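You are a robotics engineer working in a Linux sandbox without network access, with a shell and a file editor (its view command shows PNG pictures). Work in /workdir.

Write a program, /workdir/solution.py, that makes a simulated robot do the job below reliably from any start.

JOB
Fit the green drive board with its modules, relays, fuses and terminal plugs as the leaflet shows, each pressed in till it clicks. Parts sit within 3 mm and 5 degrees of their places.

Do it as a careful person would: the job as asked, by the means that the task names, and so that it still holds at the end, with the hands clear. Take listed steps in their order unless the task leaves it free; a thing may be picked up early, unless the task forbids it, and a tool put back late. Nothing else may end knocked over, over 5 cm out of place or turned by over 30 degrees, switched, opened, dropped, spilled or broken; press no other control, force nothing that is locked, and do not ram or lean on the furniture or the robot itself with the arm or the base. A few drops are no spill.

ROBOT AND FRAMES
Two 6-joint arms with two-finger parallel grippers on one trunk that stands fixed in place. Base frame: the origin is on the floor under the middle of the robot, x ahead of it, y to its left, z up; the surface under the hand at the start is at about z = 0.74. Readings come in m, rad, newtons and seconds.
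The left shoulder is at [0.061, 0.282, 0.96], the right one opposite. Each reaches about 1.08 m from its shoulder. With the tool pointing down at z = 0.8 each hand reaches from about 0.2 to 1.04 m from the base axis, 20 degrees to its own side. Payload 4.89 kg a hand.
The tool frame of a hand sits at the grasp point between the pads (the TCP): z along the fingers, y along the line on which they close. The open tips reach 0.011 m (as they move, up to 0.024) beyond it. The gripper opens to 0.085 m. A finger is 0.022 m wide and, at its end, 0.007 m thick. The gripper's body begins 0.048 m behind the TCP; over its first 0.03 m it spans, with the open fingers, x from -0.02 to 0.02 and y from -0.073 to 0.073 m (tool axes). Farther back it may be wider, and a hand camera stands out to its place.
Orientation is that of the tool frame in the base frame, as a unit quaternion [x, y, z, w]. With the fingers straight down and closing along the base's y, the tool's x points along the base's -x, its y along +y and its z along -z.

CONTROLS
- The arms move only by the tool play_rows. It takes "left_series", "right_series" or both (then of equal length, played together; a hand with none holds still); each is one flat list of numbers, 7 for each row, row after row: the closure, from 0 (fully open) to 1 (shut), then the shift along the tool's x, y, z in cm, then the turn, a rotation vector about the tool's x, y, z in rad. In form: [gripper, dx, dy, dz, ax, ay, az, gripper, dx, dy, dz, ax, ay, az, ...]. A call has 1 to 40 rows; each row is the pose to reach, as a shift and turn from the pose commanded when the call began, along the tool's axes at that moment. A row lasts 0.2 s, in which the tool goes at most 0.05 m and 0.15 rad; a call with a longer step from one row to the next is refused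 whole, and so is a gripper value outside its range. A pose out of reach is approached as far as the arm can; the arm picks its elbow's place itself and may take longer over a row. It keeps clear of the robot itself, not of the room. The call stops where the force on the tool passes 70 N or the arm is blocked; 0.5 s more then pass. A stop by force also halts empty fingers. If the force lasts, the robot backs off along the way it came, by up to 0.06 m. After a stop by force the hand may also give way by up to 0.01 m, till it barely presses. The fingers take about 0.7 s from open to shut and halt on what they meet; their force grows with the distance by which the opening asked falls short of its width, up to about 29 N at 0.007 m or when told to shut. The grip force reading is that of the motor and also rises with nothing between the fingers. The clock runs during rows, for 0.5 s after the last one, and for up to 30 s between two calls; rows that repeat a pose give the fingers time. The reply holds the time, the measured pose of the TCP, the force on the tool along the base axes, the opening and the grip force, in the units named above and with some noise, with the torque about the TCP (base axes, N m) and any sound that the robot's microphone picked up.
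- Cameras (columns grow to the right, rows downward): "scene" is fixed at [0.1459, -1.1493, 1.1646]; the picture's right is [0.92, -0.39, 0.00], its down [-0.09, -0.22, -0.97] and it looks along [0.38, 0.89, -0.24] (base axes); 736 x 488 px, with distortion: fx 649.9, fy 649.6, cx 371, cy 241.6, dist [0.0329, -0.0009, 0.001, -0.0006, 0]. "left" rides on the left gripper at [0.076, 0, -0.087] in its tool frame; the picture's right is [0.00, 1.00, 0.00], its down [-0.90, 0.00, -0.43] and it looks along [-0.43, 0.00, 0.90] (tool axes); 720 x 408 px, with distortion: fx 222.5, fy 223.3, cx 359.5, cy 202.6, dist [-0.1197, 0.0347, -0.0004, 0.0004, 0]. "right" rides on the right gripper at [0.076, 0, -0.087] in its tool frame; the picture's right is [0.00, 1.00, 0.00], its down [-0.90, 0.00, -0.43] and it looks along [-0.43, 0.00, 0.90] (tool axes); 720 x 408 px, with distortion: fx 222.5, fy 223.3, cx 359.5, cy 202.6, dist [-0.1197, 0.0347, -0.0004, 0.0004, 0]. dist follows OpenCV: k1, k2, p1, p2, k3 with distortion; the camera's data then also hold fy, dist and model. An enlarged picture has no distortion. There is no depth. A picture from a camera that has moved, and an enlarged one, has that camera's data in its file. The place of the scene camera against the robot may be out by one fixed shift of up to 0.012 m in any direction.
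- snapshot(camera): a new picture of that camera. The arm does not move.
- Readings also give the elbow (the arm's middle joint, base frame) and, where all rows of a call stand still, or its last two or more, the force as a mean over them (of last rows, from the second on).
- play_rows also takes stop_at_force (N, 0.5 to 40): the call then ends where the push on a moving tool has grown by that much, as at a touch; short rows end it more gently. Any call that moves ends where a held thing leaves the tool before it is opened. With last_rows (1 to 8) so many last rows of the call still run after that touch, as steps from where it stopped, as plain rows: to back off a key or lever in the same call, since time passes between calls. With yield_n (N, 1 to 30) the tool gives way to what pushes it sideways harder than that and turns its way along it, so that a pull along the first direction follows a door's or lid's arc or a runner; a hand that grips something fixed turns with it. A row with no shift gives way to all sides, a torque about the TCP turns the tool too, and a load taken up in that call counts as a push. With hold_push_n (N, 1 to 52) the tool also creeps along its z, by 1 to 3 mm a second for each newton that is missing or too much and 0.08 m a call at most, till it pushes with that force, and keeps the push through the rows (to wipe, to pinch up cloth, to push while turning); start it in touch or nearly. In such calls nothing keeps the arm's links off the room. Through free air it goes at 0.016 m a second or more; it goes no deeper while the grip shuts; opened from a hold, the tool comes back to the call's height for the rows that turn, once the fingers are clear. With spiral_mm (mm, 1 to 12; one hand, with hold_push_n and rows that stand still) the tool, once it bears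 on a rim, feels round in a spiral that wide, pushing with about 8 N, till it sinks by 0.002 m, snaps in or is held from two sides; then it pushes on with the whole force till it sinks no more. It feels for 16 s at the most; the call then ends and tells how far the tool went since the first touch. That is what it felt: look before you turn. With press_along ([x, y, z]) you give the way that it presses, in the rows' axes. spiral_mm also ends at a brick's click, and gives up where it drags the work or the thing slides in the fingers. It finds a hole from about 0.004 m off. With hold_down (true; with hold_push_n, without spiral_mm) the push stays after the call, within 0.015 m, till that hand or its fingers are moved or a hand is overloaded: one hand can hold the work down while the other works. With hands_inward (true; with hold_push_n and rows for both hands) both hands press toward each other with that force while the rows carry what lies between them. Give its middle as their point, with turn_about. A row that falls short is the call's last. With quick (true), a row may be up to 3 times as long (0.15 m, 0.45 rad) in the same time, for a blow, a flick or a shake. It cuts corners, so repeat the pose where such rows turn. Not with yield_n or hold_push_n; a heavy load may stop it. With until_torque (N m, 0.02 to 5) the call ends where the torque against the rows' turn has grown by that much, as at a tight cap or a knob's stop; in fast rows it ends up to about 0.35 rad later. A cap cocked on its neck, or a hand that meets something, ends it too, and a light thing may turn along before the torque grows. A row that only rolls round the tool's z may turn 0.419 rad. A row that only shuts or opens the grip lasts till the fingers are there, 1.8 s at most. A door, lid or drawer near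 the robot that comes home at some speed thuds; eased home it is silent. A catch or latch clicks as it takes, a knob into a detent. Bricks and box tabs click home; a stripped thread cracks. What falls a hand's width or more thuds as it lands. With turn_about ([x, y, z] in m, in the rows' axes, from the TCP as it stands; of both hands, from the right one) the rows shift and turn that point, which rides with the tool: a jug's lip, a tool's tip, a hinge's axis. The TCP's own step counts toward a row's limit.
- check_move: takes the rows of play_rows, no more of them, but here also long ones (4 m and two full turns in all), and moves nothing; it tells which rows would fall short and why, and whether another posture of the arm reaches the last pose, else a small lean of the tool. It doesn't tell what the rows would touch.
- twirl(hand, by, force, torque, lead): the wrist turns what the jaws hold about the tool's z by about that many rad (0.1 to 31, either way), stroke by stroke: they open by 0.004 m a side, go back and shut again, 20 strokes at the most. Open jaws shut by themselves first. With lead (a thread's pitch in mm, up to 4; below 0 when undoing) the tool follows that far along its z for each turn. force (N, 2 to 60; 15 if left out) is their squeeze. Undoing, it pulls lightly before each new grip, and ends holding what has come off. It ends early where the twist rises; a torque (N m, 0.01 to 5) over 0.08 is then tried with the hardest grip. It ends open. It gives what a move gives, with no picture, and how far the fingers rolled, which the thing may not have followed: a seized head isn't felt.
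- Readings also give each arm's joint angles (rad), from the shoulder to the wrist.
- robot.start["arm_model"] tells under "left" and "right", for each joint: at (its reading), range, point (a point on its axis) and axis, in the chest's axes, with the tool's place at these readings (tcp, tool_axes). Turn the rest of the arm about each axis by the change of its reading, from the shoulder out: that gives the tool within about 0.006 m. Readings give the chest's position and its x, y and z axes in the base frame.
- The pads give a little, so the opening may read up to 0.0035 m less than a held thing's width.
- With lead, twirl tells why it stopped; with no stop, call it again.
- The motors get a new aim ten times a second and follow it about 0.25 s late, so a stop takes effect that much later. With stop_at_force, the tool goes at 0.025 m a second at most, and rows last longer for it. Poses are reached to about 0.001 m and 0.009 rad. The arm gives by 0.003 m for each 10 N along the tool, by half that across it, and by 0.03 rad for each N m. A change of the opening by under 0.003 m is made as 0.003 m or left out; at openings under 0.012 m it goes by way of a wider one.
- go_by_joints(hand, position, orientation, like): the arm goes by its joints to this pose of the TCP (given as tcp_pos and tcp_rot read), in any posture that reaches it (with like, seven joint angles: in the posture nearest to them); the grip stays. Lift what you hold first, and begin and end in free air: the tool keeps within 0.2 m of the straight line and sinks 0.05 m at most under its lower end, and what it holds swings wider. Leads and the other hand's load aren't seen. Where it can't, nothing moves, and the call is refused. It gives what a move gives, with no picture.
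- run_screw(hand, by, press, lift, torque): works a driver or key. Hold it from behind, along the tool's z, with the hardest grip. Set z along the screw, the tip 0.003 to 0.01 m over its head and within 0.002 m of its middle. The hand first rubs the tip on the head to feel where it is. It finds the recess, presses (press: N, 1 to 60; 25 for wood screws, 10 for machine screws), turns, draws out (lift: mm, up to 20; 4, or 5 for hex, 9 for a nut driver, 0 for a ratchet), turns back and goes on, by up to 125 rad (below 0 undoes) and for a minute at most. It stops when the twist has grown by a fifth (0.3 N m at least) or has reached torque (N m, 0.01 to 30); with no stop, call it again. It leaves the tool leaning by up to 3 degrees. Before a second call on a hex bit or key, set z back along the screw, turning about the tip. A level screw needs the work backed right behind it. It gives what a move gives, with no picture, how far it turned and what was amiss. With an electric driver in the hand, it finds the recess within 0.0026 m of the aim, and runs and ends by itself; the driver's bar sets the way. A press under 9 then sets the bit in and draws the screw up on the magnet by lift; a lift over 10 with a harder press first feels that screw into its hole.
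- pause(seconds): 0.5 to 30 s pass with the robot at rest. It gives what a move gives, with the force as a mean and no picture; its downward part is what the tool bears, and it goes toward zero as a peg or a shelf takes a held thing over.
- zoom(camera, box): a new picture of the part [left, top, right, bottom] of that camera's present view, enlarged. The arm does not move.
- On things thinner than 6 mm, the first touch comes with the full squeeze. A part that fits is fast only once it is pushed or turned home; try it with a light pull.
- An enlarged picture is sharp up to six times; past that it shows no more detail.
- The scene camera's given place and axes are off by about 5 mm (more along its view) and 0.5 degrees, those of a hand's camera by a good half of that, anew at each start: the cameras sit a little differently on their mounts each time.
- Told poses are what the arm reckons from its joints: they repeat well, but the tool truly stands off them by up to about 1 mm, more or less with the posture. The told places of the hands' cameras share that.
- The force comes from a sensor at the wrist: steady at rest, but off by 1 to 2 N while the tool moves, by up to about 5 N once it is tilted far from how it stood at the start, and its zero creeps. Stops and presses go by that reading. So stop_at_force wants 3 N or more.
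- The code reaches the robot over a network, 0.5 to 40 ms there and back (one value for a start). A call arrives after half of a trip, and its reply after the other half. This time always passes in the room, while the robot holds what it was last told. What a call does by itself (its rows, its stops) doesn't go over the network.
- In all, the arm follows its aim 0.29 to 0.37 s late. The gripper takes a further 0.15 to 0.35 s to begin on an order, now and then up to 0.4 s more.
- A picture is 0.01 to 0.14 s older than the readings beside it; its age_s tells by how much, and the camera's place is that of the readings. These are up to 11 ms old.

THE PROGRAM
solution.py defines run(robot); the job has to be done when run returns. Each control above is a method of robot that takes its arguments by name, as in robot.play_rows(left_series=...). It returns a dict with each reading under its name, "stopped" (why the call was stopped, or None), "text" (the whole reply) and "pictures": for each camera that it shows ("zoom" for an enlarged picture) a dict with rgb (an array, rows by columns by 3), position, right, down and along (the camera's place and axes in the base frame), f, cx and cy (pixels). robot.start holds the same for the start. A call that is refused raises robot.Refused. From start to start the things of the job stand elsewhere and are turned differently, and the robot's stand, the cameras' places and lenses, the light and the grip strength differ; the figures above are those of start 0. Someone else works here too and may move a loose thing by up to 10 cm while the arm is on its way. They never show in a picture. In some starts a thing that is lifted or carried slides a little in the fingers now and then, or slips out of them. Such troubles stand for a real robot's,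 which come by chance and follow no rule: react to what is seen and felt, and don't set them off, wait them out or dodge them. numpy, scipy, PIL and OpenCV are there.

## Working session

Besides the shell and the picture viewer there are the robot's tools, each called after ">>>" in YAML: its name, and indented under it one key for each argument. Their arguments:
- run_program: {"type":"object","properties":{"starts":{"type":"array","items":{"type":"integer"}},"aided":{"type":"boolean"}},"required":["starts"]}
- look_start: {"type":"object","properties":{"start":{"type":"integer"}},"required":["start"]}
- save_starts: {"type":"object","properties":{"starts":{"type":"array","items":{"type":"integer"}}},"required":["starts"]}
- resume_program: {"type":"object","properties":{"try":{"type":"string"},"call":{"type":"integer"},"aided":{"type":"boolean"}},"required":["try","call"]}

Start 0 reads:
time: 0.0
left_tcp_pos: [0.6371, 0.2889, 0.9956]
left_tcp_rot: [0.0, 1.0, 0.0, 0.0]
left_force: [0.0, 0.0, 0.0]
left_moment: [0.0, 0.0, 0.0]
left_gripper_width: 0.0853
left_gripper_force: 0.0
left_joint angles: [-0.005, 0.257, 0.0, 1.662, 1.918, 1.571, -0.003]
left_elbow: [0.1679, 0.414, 1.3713]
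right_tcp_pos: [0.6741, -0.3542, 1.04]
right_tcp_rot: [-0.001, 1.0, -0.002, 0.0]
right_force: [0.0, 0.0, 0.0]
right_moment: [0.0, 0.0, 0.0]
right_gripper_width: 0.0853
right_gripper_force: 0.0
right_joint angles: [-0.112, 0.286, 0.0, 1.504, 1.792, 1.574, -0.112]
right_elbow: [0.1809, -0.4259, 1.368]
chest position: [0.0001, -0.0, 0.96]
chest axes: [[1.0, 0.0004, 0.0], [-0.0004, 1.0, 0.0], [0.0, 0.0, 1.0]]
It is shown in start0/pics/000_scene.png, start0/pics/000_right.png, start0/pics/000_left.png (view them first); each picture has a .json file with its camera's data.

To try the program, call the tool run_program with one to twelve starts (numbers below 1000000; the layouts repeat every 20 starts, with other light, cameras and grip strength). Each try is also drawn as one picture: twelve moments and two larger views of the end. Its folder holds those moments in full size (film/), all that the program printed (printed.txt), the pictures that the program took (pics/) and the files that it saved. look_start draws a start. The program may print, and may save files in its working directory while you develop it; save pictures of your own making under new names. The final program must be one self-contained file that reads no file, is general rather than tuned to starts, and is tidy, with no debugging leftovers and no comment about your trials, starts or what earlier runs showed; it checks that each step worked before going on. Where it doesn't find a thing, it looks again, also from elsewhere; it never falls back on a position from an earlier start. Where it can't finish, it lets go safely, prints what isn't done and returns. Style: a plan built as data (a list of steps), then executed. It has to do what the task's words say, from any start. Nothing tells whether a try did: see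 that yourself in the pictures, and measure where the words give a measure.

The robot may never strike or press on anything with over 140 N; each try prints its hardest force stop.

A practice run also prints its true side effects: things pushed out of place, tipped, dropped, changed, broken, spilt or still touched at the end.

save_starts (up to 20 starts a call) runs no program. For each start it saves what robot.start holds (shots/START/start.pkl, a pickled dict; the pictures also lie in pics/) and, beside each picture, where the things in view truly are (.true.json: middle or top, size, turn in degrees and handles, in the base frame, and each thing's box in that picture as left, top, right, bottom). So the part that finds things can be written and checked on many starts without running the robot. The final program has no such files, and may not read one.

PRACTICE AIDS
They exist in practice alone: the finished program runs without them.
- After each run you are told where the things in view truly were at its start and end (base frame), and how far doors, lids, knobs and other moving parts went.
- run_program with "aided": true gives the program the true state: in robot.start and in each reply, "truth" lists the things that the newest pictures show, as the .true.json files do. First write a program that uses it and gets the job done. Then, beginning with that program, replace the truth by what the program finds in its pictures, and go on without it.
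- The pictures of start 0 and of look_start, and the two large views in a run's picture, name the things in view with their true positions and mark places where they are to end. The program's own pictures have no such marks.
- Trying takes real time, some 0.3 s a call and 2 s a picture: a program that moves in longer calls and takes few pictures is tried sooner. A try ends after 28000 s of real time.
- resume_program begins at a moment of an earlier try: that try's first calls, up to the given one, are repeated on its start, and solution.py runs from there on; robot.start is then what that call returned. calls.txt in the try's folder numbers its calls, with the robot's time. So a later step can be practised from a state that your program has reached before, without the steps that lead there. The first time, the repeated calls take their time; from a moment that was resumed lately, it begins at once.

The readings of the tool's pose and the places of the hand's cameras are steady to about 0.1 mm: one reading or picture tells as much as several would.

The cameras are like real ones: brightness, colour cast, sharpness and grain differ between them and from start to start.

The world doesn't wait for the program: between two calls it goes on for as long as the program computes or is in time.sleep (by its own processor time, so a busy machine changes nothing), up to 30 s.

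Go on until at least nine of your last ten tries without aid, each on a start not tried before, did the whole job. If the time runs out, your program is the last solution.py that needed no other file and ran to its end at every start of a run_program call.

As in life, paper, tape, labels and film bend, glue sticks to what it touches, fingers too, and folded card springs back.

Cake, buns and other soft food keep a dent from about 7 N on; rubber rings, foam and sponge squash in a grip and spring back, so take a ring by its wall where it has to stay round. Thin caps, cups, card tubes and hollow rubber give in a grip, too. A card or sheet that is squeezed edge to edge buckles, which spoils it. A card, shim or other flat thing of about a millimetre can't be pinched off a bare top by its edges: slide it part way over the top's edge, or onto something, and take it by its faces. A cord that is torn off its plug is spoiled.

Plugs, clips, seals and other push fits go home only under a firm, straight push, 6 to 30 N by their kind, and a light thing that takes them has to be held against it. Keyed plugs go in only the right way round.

```bash
cd /workdir; ls -laR . | head -50; cat start0/pics/*.json; nproc; free -g; python3 -c "import cv2, scipy, numpy; print(cv2.__version__, scipy.__version__, numpy.__version__)"
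```

```text
.:
total 16
drwxr-xr-x  4 agent agent 4096 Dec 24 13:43 .
drwxr-xr-x 22 root  root  4096 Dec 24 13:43 ..
drwxr-xr-x  2 agent agent 4096 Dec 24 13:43 pics
drwxr-xr-x  3 agent agent 4096 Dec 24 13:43 start0

./pics:
total 8
drwxr-xr-x 2 agent agent 4096 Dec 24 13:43 .
drwxr-xr-x 4 agent agent 4096 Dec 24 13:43 ..

./start0:
total 12
drwxr-xr-x 3 agent agent 4096 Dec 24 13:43 .
drwxr-xr-x 4 agent agent 4096 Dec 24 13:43 ..
drwxr-xr-x 2 agent agent 4096 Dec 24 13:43 pics

./start0/pics:
total 1376
drwxr-xr-x 2 agent agent   4096 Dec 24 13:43 .
drwxr-xr-x 3 agent agent   4096 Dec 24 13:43 ..
-rw-r--r-- 1 agent agent    273 Jan  1  1970 000_left.json
-rw-r--r-- 1 agent agent 390837 Jan  1  1970 000_left.png
-rw-r--r-- 1 agent agent    275 Jan  1  1970 000_right.json
-rw-r--r-- 1 agent agent 488069 Jan  1  1970 000_right.png
-rw-r--r-- 1 agent agent    276 Jan  1  1970 000_scene.json
-rw-r--r-- 1 agent agent 502553 Jan  1  1970 000_scene.png
{"position": [0.5606, 0.2888, 1.0824], "right": [-0.0016, 1.0, 0.0003], "down": [0.9024, 0.0012, 0.4309], "along": [0.4309, 0.001, -0.9024], "f": 222.5, "cx": 359.5, "cy": 202.6, "fy": 223.3, "dist": [-0.1197, 0.0347, -0.0004, 0.0004, 0], "model": "radial", "age_s": 0.041}{"position": [0.5976, -0.3542, 1.1276], "right": [-0.0022, 1.0, -0.0026], "down": [0.9024, 0.0032, 0.431], "along": [0.431, -0.0014, -0.9024], "f": 222.5, "cx": 359.5, "cy": 202.6, "fy": 223.3, "dist": [-0.1197, 0.0347, -0.0004, 0.0004, 0], "model": "radial", "age_s": 0.036}{"position": [0.1459, -1.1493, 1.1646], "right": [0.9205, -0.3907, 0.0], "down": [-0.0931, -0.2193, -0.9712], "along": [0.3794, 0.894, -0.2382], "f": 649.9, "cx": 371.0, "cy": 241.6, "fy": 649.6, "dist": [0.0329, -0.0009, 0.001, -0.0006, 0], "model": "radial", "age_s": 0.042}2
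               total        used        free      shared  buff/cache   available
Mem:               3           0           3           0           0           3
Swap:              0           0           0
4.12.0 1.16.1 2.3.5
```

View /workdir/start0/pics/000_scene.png

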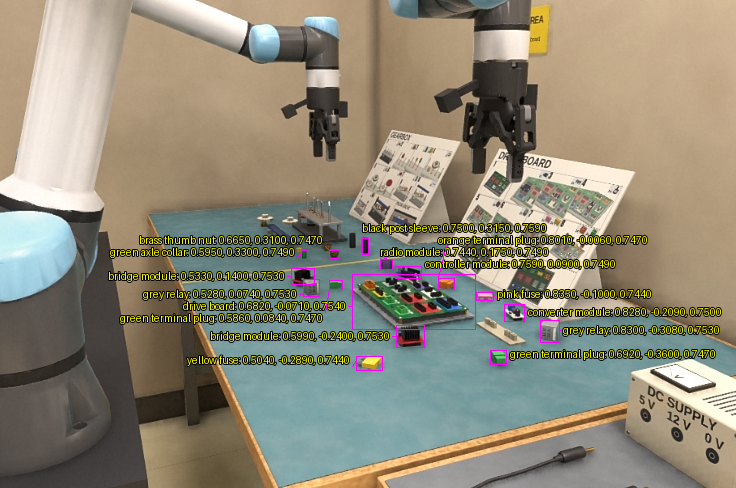

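View /workdir/start0/pics/000_right.png

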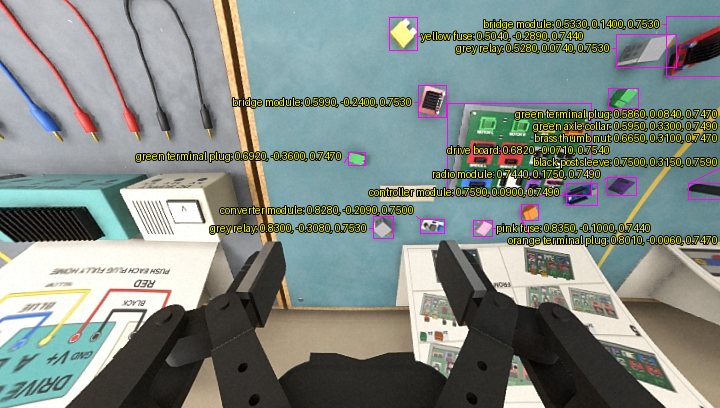

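View /workdir/start0/pics/000_left.png

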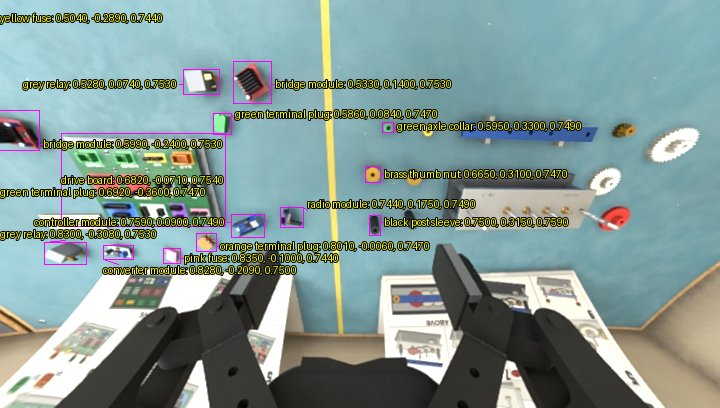

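>>> save_starts:
  starts: [0,1,2,3,4,5,6,7,8,9,10,11,12,13,14,15,16,17,18,19]

```text
shots/0: start.pkl, pics/000_scene.true.json, pics/000_right.true.json, pics/000_left.true.json
shots/1: start.pkl, pics/000_scene.true.json, pics/000_right.true.json, pics/000_left.true.json
shots/2: start.pkl, pics/000_scene.true.json, pics/000_right.true.json, pics/000_left.true.json
shots/3: start.pkl, pics/000_scene.true.json, pics/000_right.true.json, pics/000_left.true.json
shots/4: start.pkl, pics/000_scene.true.json, pics/000_right.true.json, pics/000_left.true.json
shots/5: start.pkl, pics/000_scene.true.json, pics/000_right.true.json, pics/000_left.true.json
shots/6: start.pkl, pics/000_scene.true.json, pics/000_right.true.json, pics/000_left.true.json
shots/7: start.pkl, pics/000_scene.true.json, pics/000_right.true.json, pics/000_left.true.json
shots/8: start.pkl, pics/000_scene.true.json, pics/000_right.true.json, pics/000_left.true.json
shots/9: start.pkl, pics/000_scene.true.json, pics/000_right.true.json, pics/000_left.true.json
shots/10: start.pkl, pics/000_scene.true.json, pics/000_right.true.json, pics/000_left.true.json
shots/11: start.pkl, pics/000_scene.true.json, pics/000_right.true.json, pics/000_left.true.json
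shots/12: start.pkl, pics/000_scene.true.json, pics/000_right.true.json, pics/000_left.true.json
shots/13: start.pkl, pics/000_scene.true.json, pics/000_right.true.json, pics/000_left.true.json
shots/14: start.pkl, pics/000_scene.true.json, pics/000_right.true.json, pics/000_left.true.json
shots/15: start.pkl, pics/000_scene.true.json, pics/000_right.true.json, pics/000_left.true.json
shots/16: start.pkl, pics/000_scene.true.json, pics/000_right.true.json, pics/000_left.true.json
shots/17: start.pkl, pics/000_scene.true.json, pics/000_right.true.json, pics/000_left.true.json
shots/18: start.pkl, pics/000_scene.true.json, pics/000_right.true.json, pics/000_left.true.json
shots/19: start.pkl, pics/000_scene.true.json, pics/000_right.true.json, pics/000_left.true.json
```

```bash
cd /workdir; ls shots/0/pics; cat shots/0/pics/000_scene.true.json; echo; python3 -c "
import pickle
s=pickle.load(open('shots/0/start.pkl','rb'))
for k,v in s.items():
    if k!='pictures': print(k, v)
for k,v in s['pictures'].items(): print(k,{a:(b if a!='rgb' else b.shape) for a,b in v.items()})
"
```

```text
000_left.json
000_left.png
000_left.true.json
000_right.json
000_right.png
000_right.true.json
000_scene.json
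000_scene.png
000_scene.true.json
{"time_s": 0.0, "things": [{"name": "drive board", "centre": [0.682, -0.071, 0.754], "size": [0.228, 0.156, 0.028], "yaw": 89.0, "tilt": 0, "foot_top_z": [0.74, 0.768], "box": [352, 274, 475, 329]}, {"name": "bridge module", "centre": [0.533, 0.14, 0.753], "size": [0.04, 0.034, 0.027], "yaw": 27.0, "tilt": 0, "foot_top_z": [0.74, 0.767], "box": [291, 268, 314, 284]}, {"name": "bridge module", "centre": [0.599, -0.24, 0.753], "size": [0.04, 0.034, 0.027], "yaw": 168.0, "tilt": 0, "foot_top_z": [0.74, 0.767], "box": [396, 325, 424, 347]}, {"name": "controller module", "centre": [0.759, 0.09, 0.749], "size": [0.052, 0.026, 0.019], "yaw": -66.0, "tilt": 0, "foot_top_z": [0.74, 0.759], "box": [395, 266, 421, 278]}, {"name": "converter module", "centre": [0.828, -0.209, 0.75], "size": [0.042, 0.022, 0.021], "yaw": 77.0, "tilt": 0, "foot_top_z": [0.74, 0.761], "box": [504, 304, 524, 321]}, {"name": "radio module", "centre": [0.744, 0.175, 0.749], "size": [0.024, 0.028, 0.037], "yaw": 68.0, "tilt": 107, "foot_top_z": [0.732, 0.765], "box": [380, 259, 392, 269]}, {"name": "grey relay", "centre": [0.528, 0.074, 0.753], "size": [0.026, 0.026, 0.034], "yaw": 92.0, "tilt": 90, "foot_top_z": [0.74, 0.766], "box": [303, 279, 319, 296]}, {"name": "grey relay", "centre": [0.83, -0.308, 0.753], "size": [0.026, 0.026, 0.034], "yaw": 44.0, "tilt": 90, "foot_top_z": [0.74, 0.766], "box": [540, 320, 559, 342]}, {"name": "yellow fuse", "centre": [0.504, -0.289, 0.744], "size": [0.029, 0.009, 0.031], "yaw": 45.0, "tilt": 88, "foot_top_z": [0.739, 0.749], "box": [356, 356, 382, 370]}, {"name": "pink fuse", "centre": [0.835, -0.1, 0.744], "size": [0.029, 0.009, 0.031], "yaw": 155.0, "tilt": 88, "foot_top_z": [0.739, 0.749], "box": [476, 292, 493, 300]}, {"name":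 "green terminal plug", "centre": [0.586, 0.084, 0.747], "size": [0.017, 0.015, 0.025], "yaw": -108.0, "tilt": 90, "foot_top_z": [0.74, 0.755], "box": [329, 280, 342, 289]}, {"name": "green terminal plug", "centre": [0.692, -0.36, 0.747], "size": [0.017, 0.015, 0.025], "yaw": 164.0, "tilt": 90, "foot_top_z": [0.74, 0.755], "box": [490, 350, 506, 364]}, {"name": "orange terminal plug", "centre": [0.801, -0.006, 0.747], "size": [0.025, 0.015, 0.025], "yaw": -146.0, "tilt": 90, "foot_top_z": [0.74, 0.755], "box": [438, 278, 454, 289]}, {"name": "brass thumb nut", "centre": [0.665, 0.31, 0.747], "size": [0.023, 0.023, 0.015], "yaw": -90.0, "tilt": 0, "foot_top_z": [0.74, 0.755], "box": [329, 250, 339, 258]}, {"name": "green axle collar", "centre": [0.595, 0.33, 0.749], "size": [0.013, 0.013, 0.018], "yaw": -90.0, "tilt": 0, "foot_top_z": [0.74, 0.758], "box": [301, 250, 307, 259]}, {"name": "black post sleeve", "centre": [0.75, 0.315, 0.759], "size": [0.016, 0.016, 0.038], "yaw": -90.0, "tilt": 0, "foot_top_z": [0.74, 0.778], "box": [362, 238, 368, 254]}]}
stopped None
text time: 0.0
left_tcp_pos: [0.6371, 0.2889, 0.9956]
left_tcp_rot: [0.0, 1.0, 0.0, 0.0]
left_force: [0.0, 0.0, 0.0]
left_moment: [0.0, 0.0, 0.0]
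left_gripper_width: 0.0853
left_gripper_force: 0.0
left_joint angles: [-0.005, 0.257, 0.0, 1.662, 1.918, 1.571, -0.003]
left_elbow: [0.1679, 0.414, 1.3713]
right_tcp_pos: [0.6741, -0.3542, 1.04]
right_tcp_rot: [-0.001, 1.0, -0.002, 0.0]
right_force: [0.0, 0.0, 0.0]
right_moment: [0.0, 0.0, 0.0]
right_gripper_width: 0.0853
right_gripper_force: 0.0
right_joint angles: [-0.112, 0.286, 0.0, 1.504, 1.792, 1.574, -0.112]
right_elbow: [0.1809, -0.4259, 1.368]
chest position: [0.0001, -0.0, 0.96]
chest axes: [[1.0, 0.0004, 0.0], [-0.0004, 1.0, 0.0], [0.0, 0.0, 1.0]]
time 0.0
left_tcp_pos [0.6371, 0.2889, 0.9956]
left_tcp_rot [0.0, 1.0, 0.0, 0.0]
left_force [0.0, 0.0, 0.0]
left_moment [0.0, 0.0, 0.0]
left_gripper_width 0.0853
left_gripper_force 0.0
left_joint angles [-0.005, 0.257, 0.0, 1.662, 1.918, 1.571, -0.003]
left_elbow [0.1679, 0.414, 1.3713]
right_tcp_pos [0.6741, -0.3542, 1.04]
right_tcp_rot [-0.001, 1.0, -0.002, 0.0]
right_force [0.0, 0.0, 0.0]
right_moment [0.0, 0.0, 0.0]
right_gripper_width 0.0853
right_gripper_force 0.0
right_joint angles [-0.112, 0.286, 0.0, 1.504, 1.792, 1.574, -0.112]
right_elbow [0.1809, -0.4259, 1.368]
chest position [0.0001, -0.0, 0.96]
chest axes [[1.0, 0.0004, 0.0], [-0.0004, 1.0, 0.0], [0.0, 0.0, 1.0]]
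arm_model {'left': {'at': [-0.00454, 0.25726, 0.0, 1.66103, 1.91847, 1.57097, -0.00419], 'range': [[-2.96706, 2.96706], [-1.65806, 1.95477], [0.0, 0.0], [0.03491, 2.86234], [-1.15192, 4.76475], [-2.96706, 2.96706], [-3.05433, 3.05433]], 'point': [[0.06, 0.42, 0.0], [0.0606, 0.282, 0.0], [0.0606, 0.282, 0.0], [0.1682, 0.4135, 0.411], [0.5367, 0.4152, 0.2775], [0.5373, 0.2882, 0.2775], [0.6373, 0.2887, 0.1775]], 'axis': [[0.0, 0.0, -1.0], [-0.0046, 1.0, 0.0], [0.0, 0.0, 0.0], [-0.0046, 1.0, 0.0], [0.0046, -1.0, 0.0], [1.0, 0.0046, 0.0002], [-0.0002, -0.0001, 1.0]], 'slides': [False, False, False, False, False, False, False], 'tcp': [0.6374, 0.2887, 0.0355], 'tool_axes': [[-1.0, -0.0005, -0.0002], [-0.0005, 1.0, 0.0001], [0.0002, 0.0001, -1.0]]}, 'right': {'at': [-0.11118, 0.28711, 0.0, 1.50465, 1.79228, 1.57359, -0.11257], 'range': [[-2.96706, 2.96706], [-1.65806, 1.95477], [0.0, 0.0], [0.03491, 2.86234], [-1.15192, 4.76475], [-2.96706, 2.96706], [-3.05433, 3.05433]], 'point': [[0.06, -0.42, 0.0], [0.0753, -0.2829, 0.0], [0.0753, -0.2829, 0.0], [0.1804, -0.4264, 0.4076], [0.5605, -0.4689, 0.3218], [0.5746, -0.3426, 0.3218], [0.674, -0.354, 0.2218]], 'axis': [[0.0, 0.0, 1.0], [0.111, 0.9938, 0.0], [0.0, 0.0, 0.0], [0.111, 0.9938, 0.0], [-0.111, -0.9938, 0.0], [-0.9938, 0.111, -0.0007], [0.0004, -0.0028, -1.0]], 'slides': [False, False, False, False, False, False, False], 'tcp': [0.6741, -0.3544, 0.0798], 'tool_axes': [[-1.0, -0.0013, -0.0004], [-0.0013, 1.0, -0.0028], [0.0004, -0.0028, -1.0]]}}
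scene {'position': array([ 0.1459, -1.1493,  1.1646]), 'right': array([ 0.9205, -0.3907,  0.    ]), 'down': array([-0.0931, -0.2193, -0.9712]), 'along': array([ 0.3794,  0.894 , -0.2382]), 'f': 649.9, 'cx': 371.0, 'cy': 241.6, 'fy': 649.6, 'dist': array([ 0.0329, -0.0009,  0.001 , -0.0006,  0.    ]), 'model': 'radial', 'age_s': 0.042, 'rgb': (488, 736, 3)}
right {'position': array([ 0.5976, -0.3542,  1.1276]), 'right': array([-0.0022,  1.    , -0.0026]), 'down': array([0.9024, 0.0032, 0.431 ]), 'along': array([ 0.431 , -0.0014, -0.9024]), 'f': 222.5, 'cx': 359.5, 'cy': 202.6, 'fy': 223.3, 'dist': array([-0.1197,  0.0347, -0.0004,  0.0004,  0.    ]), 'model': 'radial', 'age_s': 0.036, 'rgb': (408, 720, 3)}
left {'position': array([0.5606, 0.2888, 1.0824]), 'right': array([-1.6e-03,  1.0e+00,  3.0e-04]), 'down': array([0.9024, 0.0012, 0.4309]), 'along': array([ 0.4309,  0.001 , -0.9024]), 'f': 222.5, 'cx': 359.5, 'cy': 202.6, 'fy': 223.3, 'dist': array([-0.1197,  0.0347, -0.0004,  0.0004,  0.    ]), 'model': 'radial', 'age_s': 0.041, 'rgb': (408, 720, 3)}
```

```bash
cd /workdir; python3 -c "
import json,pickle
for i in range(20):
    th={}
    for c in ['scene','right','left']:
        for t in json.load(open(f'shots/{i}/pics/000_{c}.true.json'))['things']:
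            th[(t['name'],tuple(t['centre']))]=t
    s=pickle.load(open(f'shots/{i}/start.pkl','rb'))
    print('==',i,s['left_tcp_pos'],s['right_tcp_pos'],s['chest position'])
    if i<6:
      for t in th.values(): print('   ',t['name'],t['centre'],t['size'],t['yaw'],t['tilt'],t['foot_top_z'], {k:v for k,v in t.items() if k not in ('name','centre','size','yaw','tilt','foot_top_z','box')} or '')
    else:
      print('   ', [(t['centre'],t['yaw']) for t in th.values() if t['name']=='drive board'], len(th))
"
python3 -c "
from PIL import Image
W=Image.new('RGB',(736*2,488*3))
for i in range(6):
    W.paste(Image.open(f'shots/{i}/pics/000_scene.png'),((i%2)*736,(i//2)*488))
W.save('/tmp/a.png')
"
```

```text
== 0 [0.6371, 0.2889, 0.9956] [0.6741, -0.3542, 1.04] [0.0001, -0.0, 0.96]
    drive board [0.682, -0.071, 0.754] [0.228, 0.156, 0.028] 89.0 0 [0.74, 0.768] 
    bridge module [0.533, 0.14, 0.753] [0.04, 0.034, 0.027] 27.0 0 [0.74, 0.767] 
    bridge module [0.599, -0.24, 0.753] [0.04, 0.034, 0.027] 168.0 0 [0.74, 0.767] 
    controller module [0.759, 0.09, 0.749] [0.052, 0.026, 0.019] -66.0 0 [0.74, 0.759] 
    converter module [0.828, -0.209, 0.75] [0.042, 0.022, 0.021] 77.0 0 [0.74, 0.761] 
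    radio module [0.744, 0.175, 0.749] [0.024, 0.028, 0.037] 68.0 107 [0.732, 0.765] 
    grey relay [0.528, 0.074, 0.753] [0.026, 0.026, 0.034] 92.0 90 [0.74, 0.766] 
    grey relay [0.83, -0.308, 0.753] [0.026, 0.026, 0.034] 44.0 90 [0.74, 0.766] 
    yellow fuse [0.504, -0.289, 0.744] [0.029, 0.009, 0.031] 45.0 88 [0.739, 0.749] 
    pink fuse [0.835, -0.1, 0.744] [0.029, 0.009, 0.031] 155.0 88 [0.739, 0.749] 
    green terminal plug [0.586, 0.084, 0.747] [0.017, 0.015, 0.025] -108.0 90 [0.74, 0.755] 
    green terminal plug [0.692, -0.36, 0.747] [0.017, 0.015, 0.025] 164.0 90 [0.74, 0.755] 
    orange terminal plug [0.801, -0.006, 0.747] [0.025, 0.015, 0.025] -146.0 90 [0.74, 0.755] 
    brass thumb nut [0.665, 0.31, 0.747] [0.023, 0.023, 0.015] -90.0 0 [0.74, 0.755] 
    green axle collar [0.595, 0.33, 0.749] [0.013, 0.013, 0.018] -90.0 0 [0.74, 0.758] 
    black post sleeve [0.75, 0.315, 0.759] [0.016, 0.016, 0.038] -90.0 0 [0.74, 0.778] 
== 1 [0.6326, 0.4514, 1.0386] [0.5759, -0.1795, 1.0466] [-0.0, -0.0002, 0.9601]
    drive board [0.733, 0.073, 0.754] [0.228, 0.156, 0.028] -179.0 0 [0.74, 0.768] 
    bridge module [0.49, 0.005, 0.753] [0.04, 0.034, 0.027] -104.0 0 [0.74, 0.767] 
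    bridge module [0.683, -0.122, 0.753] [0.04, 0.034, 0.027] -153.0 0 [0.74, 0.767] 
    controller module [0.574, 0.149, 0.749] [0.052, 0.026, 0.019] -100.0 0 [0.74, 0.759] 
    converter module [0.52, 0.063, 0.75] [0.042, 0.022, 0.021] -24.0 0 [0.74, 0.761] 
    radio module [0.796, 0.367, 0.749] [0.024, 0.028, 0.037] 157.0 107 [0.732, 0.765] 
    grey relay [0.605, 0.279, 0.753] [0.026, 0.026, 0.034] 68.0 90 [0.74, 0.766] 
    grey relay [0.83, -0.05, 0.753] [0.026, 0.026, 0.034] 137.0 90 [0.74, 0.766] 
    yellow fuse [0.669, -0.19, 0.744] [0.029, 0.009, 0.031] -20.0 88 [0.739, 0.749] 
    pink fuse [0.584, -0.144, 0.744] [0.029, 0.009, 0.031] 19.0 88 [0.739, 0.749] 
    green terminal plug [0.758, 0.284, 0.747] [0.017, 0.015, 0.025] -150.0 90 [0.74, 0.755] 
    green terminal plug [0.702, -0.298, 0.747] [0.017, 0.015, 0.025] 166.0 90 [0.74, 0.755] 
    orange terminal plug [0.664, 0.239, 0.747] [0.025, 0.015, 0.025] -46.0 90 [0.74, 0.755] 
    green axle collar [0.595, 0.43, 0.749] [0.013, 0.013, 0.018] -90.0 0 [0.74, 0.758] 
    brass thumb nut [0.67, 0.475, 0.747] [0.023, 0.023, 0.015] -90.0 0 [0.74, 0.755] 
    brass thumb nut [0.665, 0.41, 0.747] [0.023, 0.023, 0.015] -90.0 0 [0.74, 0.755] 
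== 2 [0.5356, 0.2706, 1.088] [0.5454, -0.129, 1.0071] [0.0, -0.0001, 0.9601]
    drive board [0.625, 0.045, 0.754] [0.228, 0.156, 0.028] -90.0 0 [0.74, 0.768] 
    bridge module [0.405, 0.346, 0.753] [0.04, 0.034, 0.027] 115.0 0 [0.74, 0.767] 
    bridge module [0.354, -0.093, 0.753] [0.04, 0.034, 0.027] 27.0 0 [0.74, 0.767] 
    controller module [0.585, 0.298, 0.749] [0.052, 0.026, 0.019] -29.0 0 [0.74, 0.759] 
    converter module [0.761, -0.052, 0.75] [0.042, 0.022, 0.021] 51.0 0 [0.74, 0.761] 
    radio module [0.773, 0.384, 0.749] [0.024, 0.028, 0.037] 39.0 107 [0.732, 0.765] 
    grey relay [0.472, 0.118, 0.753] [0.026, 0.026, 0.034] -65.0 90 [0.74, 0.766] 
    grey relay [0.463, -0.028, 0.753] [0.026, 0.026, 0.034] -116.0 90 [0.74, 0.766] 
    yellow fuse [0.506, 0.042, 0.744] [0.029, 0.009, 0.031] 31.0 88 [0.739, 0.749] 
    pink fuse [0.566, -0.337, 0.744] [0.029, 0.009, 0.031] 46.0 88 [0.739, 0.749] 
    green terminal plug [0.782, 0.185, 0.747] [0.017, 0.015, 0.025] 88.0 90 [0.74, 0.755] 
    green terminal plug [0.524, -0.161, 0.747] [0.017, 0.015, 0.025] -56.0 90 [0.74, 0.755] 
    orange terminal plug [0.504, 0.24, 0.747] [0.025, 0.015, 0.025] 84.0 90 [0.74, 0.755] 
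    fuse stand [0.71, -0.165, 0.747] [0.104, 0.032, 0.014] -90.0 0 [0.74, 0.754] 
    green axle collar [0.545, 0.43, 0.749] [0.013, 0.013, 0.018] -90.0 0 [0.74, 0.758] 
    brass thumb nut [0.615, 0.41, 0.747] [0.023, 0.023, 0.015] -90.0 0 [0.74, 0.755] 
== 3 [0.6658, 0.2928, 0.9841] [0.636, -0.3364, 1.002] [0.0, -0.0001, 0.9601]
    drive board [0.574, -0.145, 0.754] [0.228, 0.156, 0.028] 12.0 0 [0.74, 0.768] 
    bridge module [0.763, 0.043, 0.753] [0.04, 0.034, 0.027] 20.0 0 [0.74, 0.767] 
    bridge module [0.619, -0.464, 0.753] [0.04, 0.034, 0.027] -170.0 0 [0.74, 0.767] 
    controller module [0.713, 0.146, 0.749] [0.052, 0.026, 0.019] -40.0 0 [0.74, 0.759] 
    converter module [0.607, -0.286, 0.75] [0.042, 0.022, 0.021] 43.0 0 [0.74, 0.761] 
    radio module [0.421, 0.086, 0.749] [0.024, 0.028, 0.037] -28.0 107 [0.732, 0.765] 
    grey relay [0.619, 0.055, 0.753] [0.026, 0.026, 0.034] 83.0 90 [0.74, 0.766] 
    grey relay [0.675, -0.279, 0.753] [0.026, 0.026, 0.034] -169.0 90 [0.74, 0.766] 
    yellow fuse [0.37, -0.25, 0.744] [0.029, 0.009, 0.031] 164.0 88 [0.739, 0.749] 
    pink fuse [0.756, -0.139, 0.744] [0.029, 0.009, 0.031] 62.0 88 [0.739, 0.749] 
    green terminal plug [0.58, -0.009, 0.747] [0.017, 0.015, 0.025] -140.0 90 [0.74, 0.755] 
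    green terminal plug [0.775, -0.253, 0.747] [0.017, 0.015, 0.025] -99.0 90 [0.74, 0.755] 
    orange terminal plug [0.493, 0.026, 0.747] [0.025, 0.015, 0.025] -136.0 90 [0.74, 0.755] 
    black post sleeve [0.69, 0.275, 0.759] [0.016, 0.016, 0.038] -90.0 0 [0.74, 0.778] 
    brass thumb nut [0.62, 0.275, 0.747] [0.023, 0.023, 0.015] -90.0 0 [0.74, 0.755] 
    black post sleeve [0.7, 0.215, 0.759] [0.016, 0.016, 0.038] -90.0 0 [0.74, 0.778] 
== 4 [0.6579, 0.3261, 1.0179] [0.6357, -0.305, 1.0368] [-0.0, -0.0001, 0.9599]
    drive board [0.62, -0.139, 0.754] [0.228, 0.156, 0.028] -87.0 0 [0.74, 0.768] 
    bridge module [0.476, 0.053, 0.753] [0.04, 0.034, 0.027] -99.0 0 [0.74, 0.767] 
    bridge module [0.615, -0.526, 0.753] [0.04, 0.034, 0.027] 38.0 0 [0.74, 0.767] 
    controller module [0.807, 0.142, 0.749] [0.052, 0.026, 0.019] 20.0 0 [0.74, 0.759] 
    converter module [0.535, -0.47, 0.75] [0.042, 0.022, 0.021] -57.0 0 [0.74, 0.761] 
    radio module [0.393, -0.001, 0.749] [0.024, 0.028, 0.037] 86.0 107 [0.732, 0.765] 
    grey relay [0.704, 0.068, 0.753] [0.026, 0.026, 0.034] 63.0 90 [0.74, 0.766] 
    grey relay [0.63, -0.433, 0.753] [0.026, 0.026, 0.034] -129.0 90 [0.74, 0.766] 
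    yellow fuse [0.621, -0.335, 0.744] [0.029, 0.009, 0.031] 127.0 88 [0.739, 0.749] 
    pink fuse [0.361, -0.15, 0.744] [0.029, 0.009, 0.031] 50.0 88 [0.739, 0.749] 
    green terminal plug [0.742, -0.269, 0.747] [0.017, 0.015, 0.025] 73.0 90 [0.74, 0.755] 
    green terminal plug [0.768, -0.342, 0.747] [0.017, 0.015, 0.025] 87.0 90 [0.74, 0.755] 
    orange terminal plug [0.636, 0.098, 0.747] [0.025, 0.015, 0.025] 25.0 90 [0.74, 0.755] 
    black post sleeve [0.69, 0.275, 0.759] [0.016, 0.016, 0.038] -90.0 0 [0.74, 0.778] 
    brass thumb nut [0.62, 0.275, 0.747] [0.023, 0.023, 0.015] -90.0 0 [0.74, 0.755] 
    gearbox frame [0.655, 0.445, 0.796] [0.22, 0.09, 0.111] -90.0 0 [0.74, 0.851] 
== 5 [0.651, 0.318, 1.0829] [0.5929, -0.2103, 1.0899] [-0.0001, -0.0002, 0.9598]
    drive board [0.539, 0.048, 0.754] [0.228, 0.156, 0.028] -118.0 0 [0.74, 0.768] 
    bridge module [0.728, 0.346, 0.753] [0.04, 0.034, 0.027] 22.0 0 [0.74, 0.767] 
    bridge module [0.598, -0.218, 0.753] [0.04, 0.034, 0.027] 37.0 0 [0.74, 0.767] 
    controller module [0.605, 0.324, 0.749] [0.052, 0.026, 0.019] 146.0 0 [0.74, 0.759] 
    converter module [0.772, -0.144, 0.75] [0.042, 0.022, 0.021] -145.0 0 [0.74, 0.761] 
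    radio module [0.74, 0.142, 0.749] [0.024, 0.028, 0.037] -116.0 107 [0.732, 0.765] 
    grey relay [0.761, -0.059, 0.753] [0.026, 0.026, 0.034] -104.0 90 [0.74, 0.766] 
    grey relay [0.733, -0.271, 0.753] [0.026, 0.026, 0.034] 133.0 90 [0.74, 0.766] 
    yellow fuse [0.549, -0.138, 0.744] [0.029, 0.009, 0.031] -111.0 88 [0.739, 0.749] 
    pink fuse [0.524, -0.268, 0.744] [0.029, 0.009, 0.031] -179.0 88 [0.739, 0.749] 
    green terminal plug [0.398, 0.281, 0.747] [0.017, 0.015, 0.025] 38.0 90 [0.74, 0.755] 
    green terminal plug [0.652, -0.124, 0.747] [0.017, 0.015, 0.025] 164.0 90 [0.74, 0.755] 
    orange terminal plug [0.687, 0.245, 0.747] [0.025, 0.015, 0.025] -137.0 90 [0.74, 0.755] 
    black post sleeve [0.7, 0.415, 0.759] [0.016, 0.016, 0.038] -90.0 0 [0.74, 0.778] 
    brass thumb nut [0.615, 0.41, 0.747] [0.023, 0.023, 0.015] -90.0 0 [0.74, 0.755] 
    black post sleeve [0.69, 0.475, 0.759] [0.016, 0.016, 0.038] -90.0 0 [0.74, 0.778] 
== 6 [0.5823, 0.4067, 1.0207] [0.5428, -0.1405, 1.0044] [0.0, 0.0, 0.96]
    [([0.571, 0.022, 0.754], -87.0)] 16
== 7 [0.5675, 0.2251, 0.9861] [0.5979, -0.1798, 1.0642] [-0.0001, -0.0, 0.96]
    [([0.611, -0.021, 0.754], -91.0)] 16
== 8 [0.579, 0.3362, 1.0559] [0.6684, -0.2214, 1.0307] [-0.0, 0.0, 0.96]
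    [([0.66, -0.005, 0.754], -98.0)] 16
== 9 [0.572, 0.2423, 1.0848] [0.5039, -0.2444, 1.0564] [0.0001, -0.0001, 0.9599]
    [([0.614, -0.083, 0.754], -90.0)] 16
== 10 [0.6175, 0.462, 1.0143] [0.5594, -0.0285, 0.9845] [0.0001, -0.0001, 0.9601]
    [([0.57, 0.109, 0.754], -77.0)] 16
== 11 [0.6153, 0.4326, 1.0686] [0.5325, -0.175, 1.0842] [0.0, 0.0, 0.96]
    [([0.438, 0.097, 0.754], -91.0)] 16
== 12 [0.5435, 0.3928, 1.0599] [0.5586, -0.0489, 1.0659] [0.0001, -0.0002, 0.96]
    [([0.703, 0.097, 0.754], -90.0)] 16
== 13 [0.5533, 0.3021, 1.0003] [0.6331, -0.2952, 0.985] [-0.0, 0.0, 0.9601]
    [([0.755, -0.024, 0.754], -90.0)] 16
== 14 [0.5358, 0.1645, 1.0774] [0.6193, -0.2351, 1.0068] [0.0001, -0.0001, 0.96]
    [([0.625, -0.055, 0.754], -90.0)] 16
== 15 [0.6006, 0.3041, 1.011] [0.7037, -0.2464, 0.9828] [0.0, 0.0, 0.96]
    [([0.575, -0.105, 0.754], -90.0)] 16
== 16 [0.6684, 0.3601, 1.0364] [0.6096, -0.2677, 1.0263] [0.0, 0.0001, 0.9603]
    [([0.64, -0.04, 0.754], -178.0)] 16
== 17 [0.663, 0.2606, 1.0034] [0.6086, -0.2732, 1.0607] [-0.0, 0.0001, 0.9599]
    [([0.617, -0.044, 0.754], -91.0)] 16
== 18 [0.5397, 0.3119, 1.0138] [0.5692, -0.1803, 1.0748] [0.0002, -0.0001, 0.96]
    [([0.434, -0.073, 0.754], -178.0)] 16
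== 19 [0.5073, 0.238, 1.0825] [0.5992, -0.2898, 1.0192] [-0.0001, 0.0, 0.9601]
    [([0.564, -0.078, 0.754], -88.0)] 16
```

View /tmp/a.png

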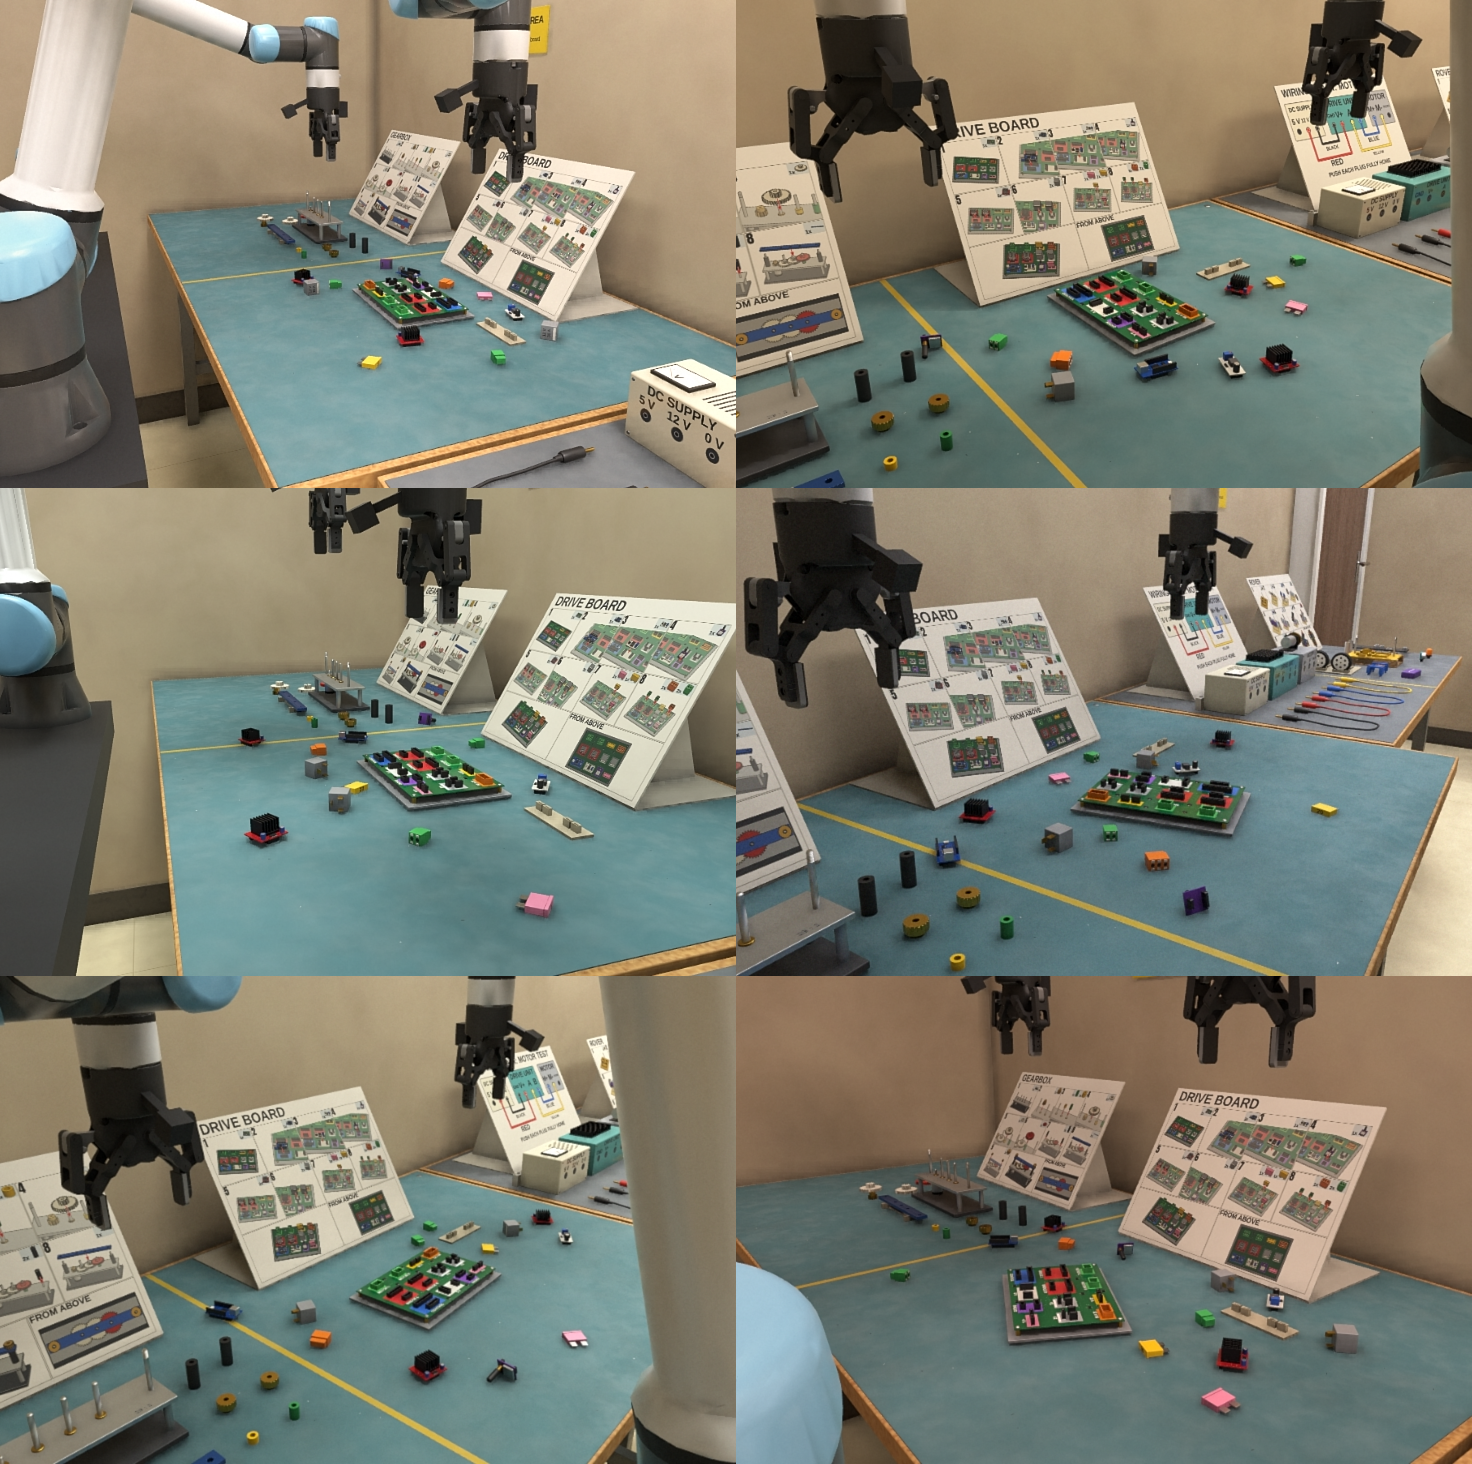

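```bash
mkdir -p /workdir/dev; cd /workdir; cat > dev/base.py <<'EOF'
import numpy as np, cv2, pickle, os, sys, time
from scipy.spatial.transform import Rotation as Rot

def unit(v):
    v=np.asarray(v,float); return v/np.linalg.norm(v)
def Rz(a): return Rot.from_rotvec([0,0,a]).as_matrix()
DOWN=np.diag([-1.0,1.0,-1.0])
class Arm:
    def __init__(s,robot,side,st):
        s.r=robot; s.side=side; s.st=st
        s.p=np.array(st['last'][side+'_tcp_pos'],float); s.R=Rot.from_quat(st['last'][side+'_tcp_rot']).as_matrix(); s.g=0.0
    def sync(s):
        l=s.st['last']
        s.p=np.array(l[s.side+'_tcp_pos'],float); s.R=Rot.from_quat(l[s.side+'_tcp_rot']).as_matrix()
    def move(s,p=None,R=None,g=None,step=0.04,turn=0.14,hold=0,**kw):
        p=s.p if p is None else np.array(p,float); R=s.R if R is None else R
        g=s.g if g is None else g
        while True:
            d=s.R.T@(p-s.p); w=Rot.from_matrix(s.R.T@R).as_rotvec()
            n=max(1,int(np.ceil(max(np.linalg.norm(d)/step,np.linalg.norm(w)/turn))))
            m=min(n,40-hold)
            rows=[]
            for i in list(range(1,m+1))+[m]*hold:
                rows+=[g]+list(d*i/n*100)+list(w*i/n)
            o=s.r.play_rows(**{s.side+'_series':[float(x) for x in rows]},**kw)
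            s.st['last']=o; s.g=g
            s.p=s.p+s.R@d*m/n; s.R=s.R@Rot.from_rotvec(w*m/n).as_matrix()
            if o['stopped']: s.sync(); return o
            if m==n: return o
CAM_P=np.array([0.076,0,-0.087]); CAM_A=unit([-0.431,0,0.9024])
def cam_pose(target,dist,along,yaw_down):
    """tool pose so that camera looks along `along` at target; picture-down is near yaw_down"""
    a=unit(along); d=np.array(yaw_down,float); d=unit(d-a*(d@a)); r=np.cross(d,a)
    C=np.c_[r,d,a]; Ct=np.c_[[0,1,0],unit([-0.9024,0,-0.431]),CAM_A]
    R=C@Ct.T
    return np.array(target)-a*dist-R@CAM_P,R
def savepic(name,pic):
    cv2.imwrite(name+'.png',pic['rgb'][:,:,::-1])
    pickle.dump(pic,open(name+'.pkl','wb'))
EOF
cat dev/base.py > solution.py; cat >> solution.py <<'EOF'
def run(robot):
    print(os.getcwd(), os.listdir('.'), os.path.exists('/workdir/dev'))
    st={'last':robot.start}
    L=Arm(robot,'left',st); R=Arm(robot,'right',st)
    print([k for k in robot.start])
    print(robot.start.get('truth'))
    p,Rm=cam_pose([0.94,-0.15,0.86],0.30,[0.8,0,-0.6],[1,0,0])
    print(p,Rm)
    o=R.move(p,Rm); print(o['text']); print(list(o['pictures']))
    o=robot.snapshot(camera='right'); print(o['text']); print(list(o['pictures']))
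    for i in range(3):
        for j in range(2):
            o=robot.zoom(camera='right',box=[180+i*120,80+j*100,180+i*120+130,80+j*100+110]); print({k:v for k,v in o['pictures']['zoom'].items() if k!='rgb'},o['pictures']['zoom']['rgb'].shape, o['time'])
    p,Rm=cam_pose([0.682,-0.071,0.76],0.17,[0.0,0,-1],[1,0,0])
    o=R.move(p,Rm); print(o['text'])
    o=robot.snapshot(camera='right')
    o=robot.zoom(camera='right',box=[180,80,540,320])
EOF
```

```text
(no output)
```

>>> run_program:
  starts: [0]
  aided: true

```text
start 0: the program crashed; ended at 2 s after 3 calls; force stops 0; side effects: none; picture: runs/002_start0/film.png
truly, at the start (base frame, m): drive board middle [0.682, -0.071, 0.754], turned 89.0 degrees; bridge module middle [0.533, 0.14, 0.753], turned 27.0 degrees; bridge module middle [0.599, -0.24, 0.753], turned 168.0 degrees; controller module middle [0.759, 0.09, 0.749], turned -66.0 degrees; converter module middle [0.828, -0.209, 0.75], turned 77.0 degrees; radio module middle [0.744, 0.175, 0.749], turned 68.0 degrees; grey relay middle [0.528, 0.074, 0.753], turned 92.0 degrees; grey relay middle [0.83, -0.308, 0.753], turned 44.0 degrees; yellow fuse middle [0.504, -0.289, 0.744], turned 45.0 degrees; pink fuse middle [0.835, -0.1, 0.744], turned 155.0 degrees; green terminal plug middle [0.586, 0.084, 0.747], turned -108.0 degrees; green terminal plug middle [0.692, -0.36, 0.747], turned 164.0 degrees; orange terminal plug middle [0.801, -0.006, 0.747], turned -146.0 degrees; brass thumb nut middle [0.665, 0.31, 0.747], turned -90.0 degrees; green axle collar middle [0.595, 0.33, 0.749], turned -90.0 degrees; black post sleeve middle [0.75, 0.315, 0.759], turned -90.0 degrees
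truly, at the end (base frame, m): drive board middle [0.682, -0.071, 0.754], turned 89.0 degrees; bridge module middle [0.533, 0.14, 0.753], turned 27.0 degrees; bridge module middle [0.599, -0.24, 0.753], turned 168.0 degrees; controller module middle [0.759, 0.09, 0.749], turned -66.0 degrees; converter module middle [0.828, -0.209, 0.75], turned 77.0 degrees; radio module middle [0.744, 0.175, 0.749], turned 68.0 degrees; grey relay middle [0.528, 0.074, 0.753], turned 92.0 degrees; grey relay middle [0.83, -0.308, 0.753], turned 44.0 degrees; yellow fuse middle [0.504, -0.289, 0.744], turned 45.0 degrees; pink fuse middle [0.835, -0.1, 0.744], turned 155.0 degrees; green terminal plug middle [0.586, 0.084, 0.747], turned -108.0 degrees; green terminal plug middle [0.692, -0.36, 0.747], turned 164.0 degrees; orange terminal plug middle [0.801, -0.006, 0.747], turned -146.0 degrees; brass thumb nut middle [0.665, 0.31, 0.747], turned -90.0 degrees; green axle collar middle [0.595, 0.33, 0.749], turned -90.0 degrees; leaflet middle [0.974, -0.055, 0.873], turned -90.0 degrees
size': [0.017, 0.015, 0.025], 'yaw': -108.0, 'tilt': 90, 'foot_top_z': [0.74, 0.755]}, {'name': 'green terminal plug', 'centre': [0.692, -0.36, 0.747], 'size': [0.017, 0.015, 0.025], 'yaw': 164.0, 'tilt': 90, 'foot_top_z': [0.74, 0.755]}, {'name': 'orange terminal plug', 'centre': [0.801, -0.006, 0.747], 'size': [0.025, 0.015, 0.025], 'yaw': -146.0, 'tilt': 90, 'foot_top_z': [0.74, 0.755]}, {'name': 'brass thumb nut', 'centre': [0.665, 0.31, 0.747], 'size': [0.023, 0.023, 0.015], 'yaw': -90.0, 'tilt': 0, 'foot_top_z': [0.74, 0.755]}, {'name': 'green axle collar', 'centre': [0.595, 0.33, 0.749], 'size': [0.013, 0.013, 0.018], 'yaw': -90.0, 'tilt': 0, 'foot_top_z': [0.74, 0.758]}, {'name': 'black post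 sleeve', 'centre': [0.75, 0.315, 0.759], 'size': [0.016, 0.016, 0.038], 'yaw': -90.0, 'tilt': 0, 'foot_top_z': [0.74, 0.778]}]
[ 0.80765841 -0.15        0.99811126] [[-0.88620156  0.          0.4632999 ]
 [ 0.          1.          0.        ]
 [-0.4632999   0.         -0.88620156]]
time: 2.1
left_tcp_pos: [0.6371, 0.2886, 0.9957]
left_tcp_rot: [-0.001, 1.0, 0.0, 0.0]
left_force: [0.0, -0.3, 0.1]
left_moment: [0.02, 0.01, 0.02]
left_gripper_width: 0.0853
left_gripper_force: 0.0
left_joint angles: [-0.003, 0.257, 0.0, 1.662, 1.918, 1.571, -0.003]
left_elbow: [0.1681, 0.4128, 1.3709]
right_tcp_pos: [0.8072, -0.1506, 0.9986]
right_tcp_rot: [0.002, 0.972, 0.0, 0.237]
right_force: [-0.5, -0.4, 1.0]
right_moment: [0.08, 0.0, 0.06]
right_gripper_width: 0.0853
right_gripper_force: 0.0
right_joint angles: [0.206, 0.564, 0.0, 1.403, 2.436, 1.667, 0.187]
right_elbow: [0.281, -0.3671, 1.3188]
right joints allow a turn about the tool's z of: [2.793, -3.142]
chest position: [0.0, -0.0, 0.96]
chest axes: [[1.0, 0.0001, 0.0001], [-0.0001, 1.0, 0.0], [-0.0001, 0.0, 1.0]]
[]
taken
['right']
Traceback (most recent call last):
  File "solution.py", line 52, in run
    o=robot.zoom(camera='right',box=[180+i*120,80+j*100,180+i*120+130,80+j*100+110]); print({k:v for k,v in o['pictures']['zoom'].items() if k!='rgb'},o['pictures']['zoom']['rgb'].shape, o['time'])
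                                                                                                                                                                                           ~^^^^^^^^
KeyError: 'time'
```

```bash
cd /workdir; head -c 600 runs/002_start0/printed.txt; ls -R runs/002_start0 | head -40; cat runs/002_start0/calls.txt; sed -i "s/, o\['time'\])/)/; s/print(robot.start.get('truth'))//" solution.py
```

```text
/workdir/runs/002_start0 ['.link', 'solution.py', 'printed.txt', 'pics'] True
['stopped', 'text', 'time', 'left_tcp_pos', 'left_tcp_rot', 'left_force', 'left_moment', 'left_gripper_width', 'left_gripper_force', 'left_joint angles', 'left_elbow', 'right_tcp_pos', 'right_tcp_rot', 'right_force', 'right_moment', 'right_gripper_width', 'right_gripper_force', 'right_joint angles', 'right_elbow', 'chest position', 'chest axes', 'truth', 'pictures', 'arm_model']
[{'name': 'drive board', 'centre': [0.682, -0.071, 0.754], 'size': [0.228, 0.156, 0.028], 'yaw': 89.0, 'tilt': 0, 'foot_top_z': [0.74, 0.768runs/002_start0:
calls.txt
film
film.png
pics
printed.txt
solution.py

runs/002_start0/film:
00_0s.png
01_0s.png
02_0s.png
03_0s.png
04_0s.png
05_0s.png
06_2s.png
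07_2s.png
08_2s.png
09_2s.png
10_2s.png
11_2s.png

runs/002_start0/pics:
000_left.json
000_left.png
000_right.json
000_right.png
000_scene.json
000_scene.png
002_right.json
002_right.png
003_zoom.json
003_zoom.png
1 2.1 s play_rows
2 2.1 s snapshot
3 2.1 s zoom
```

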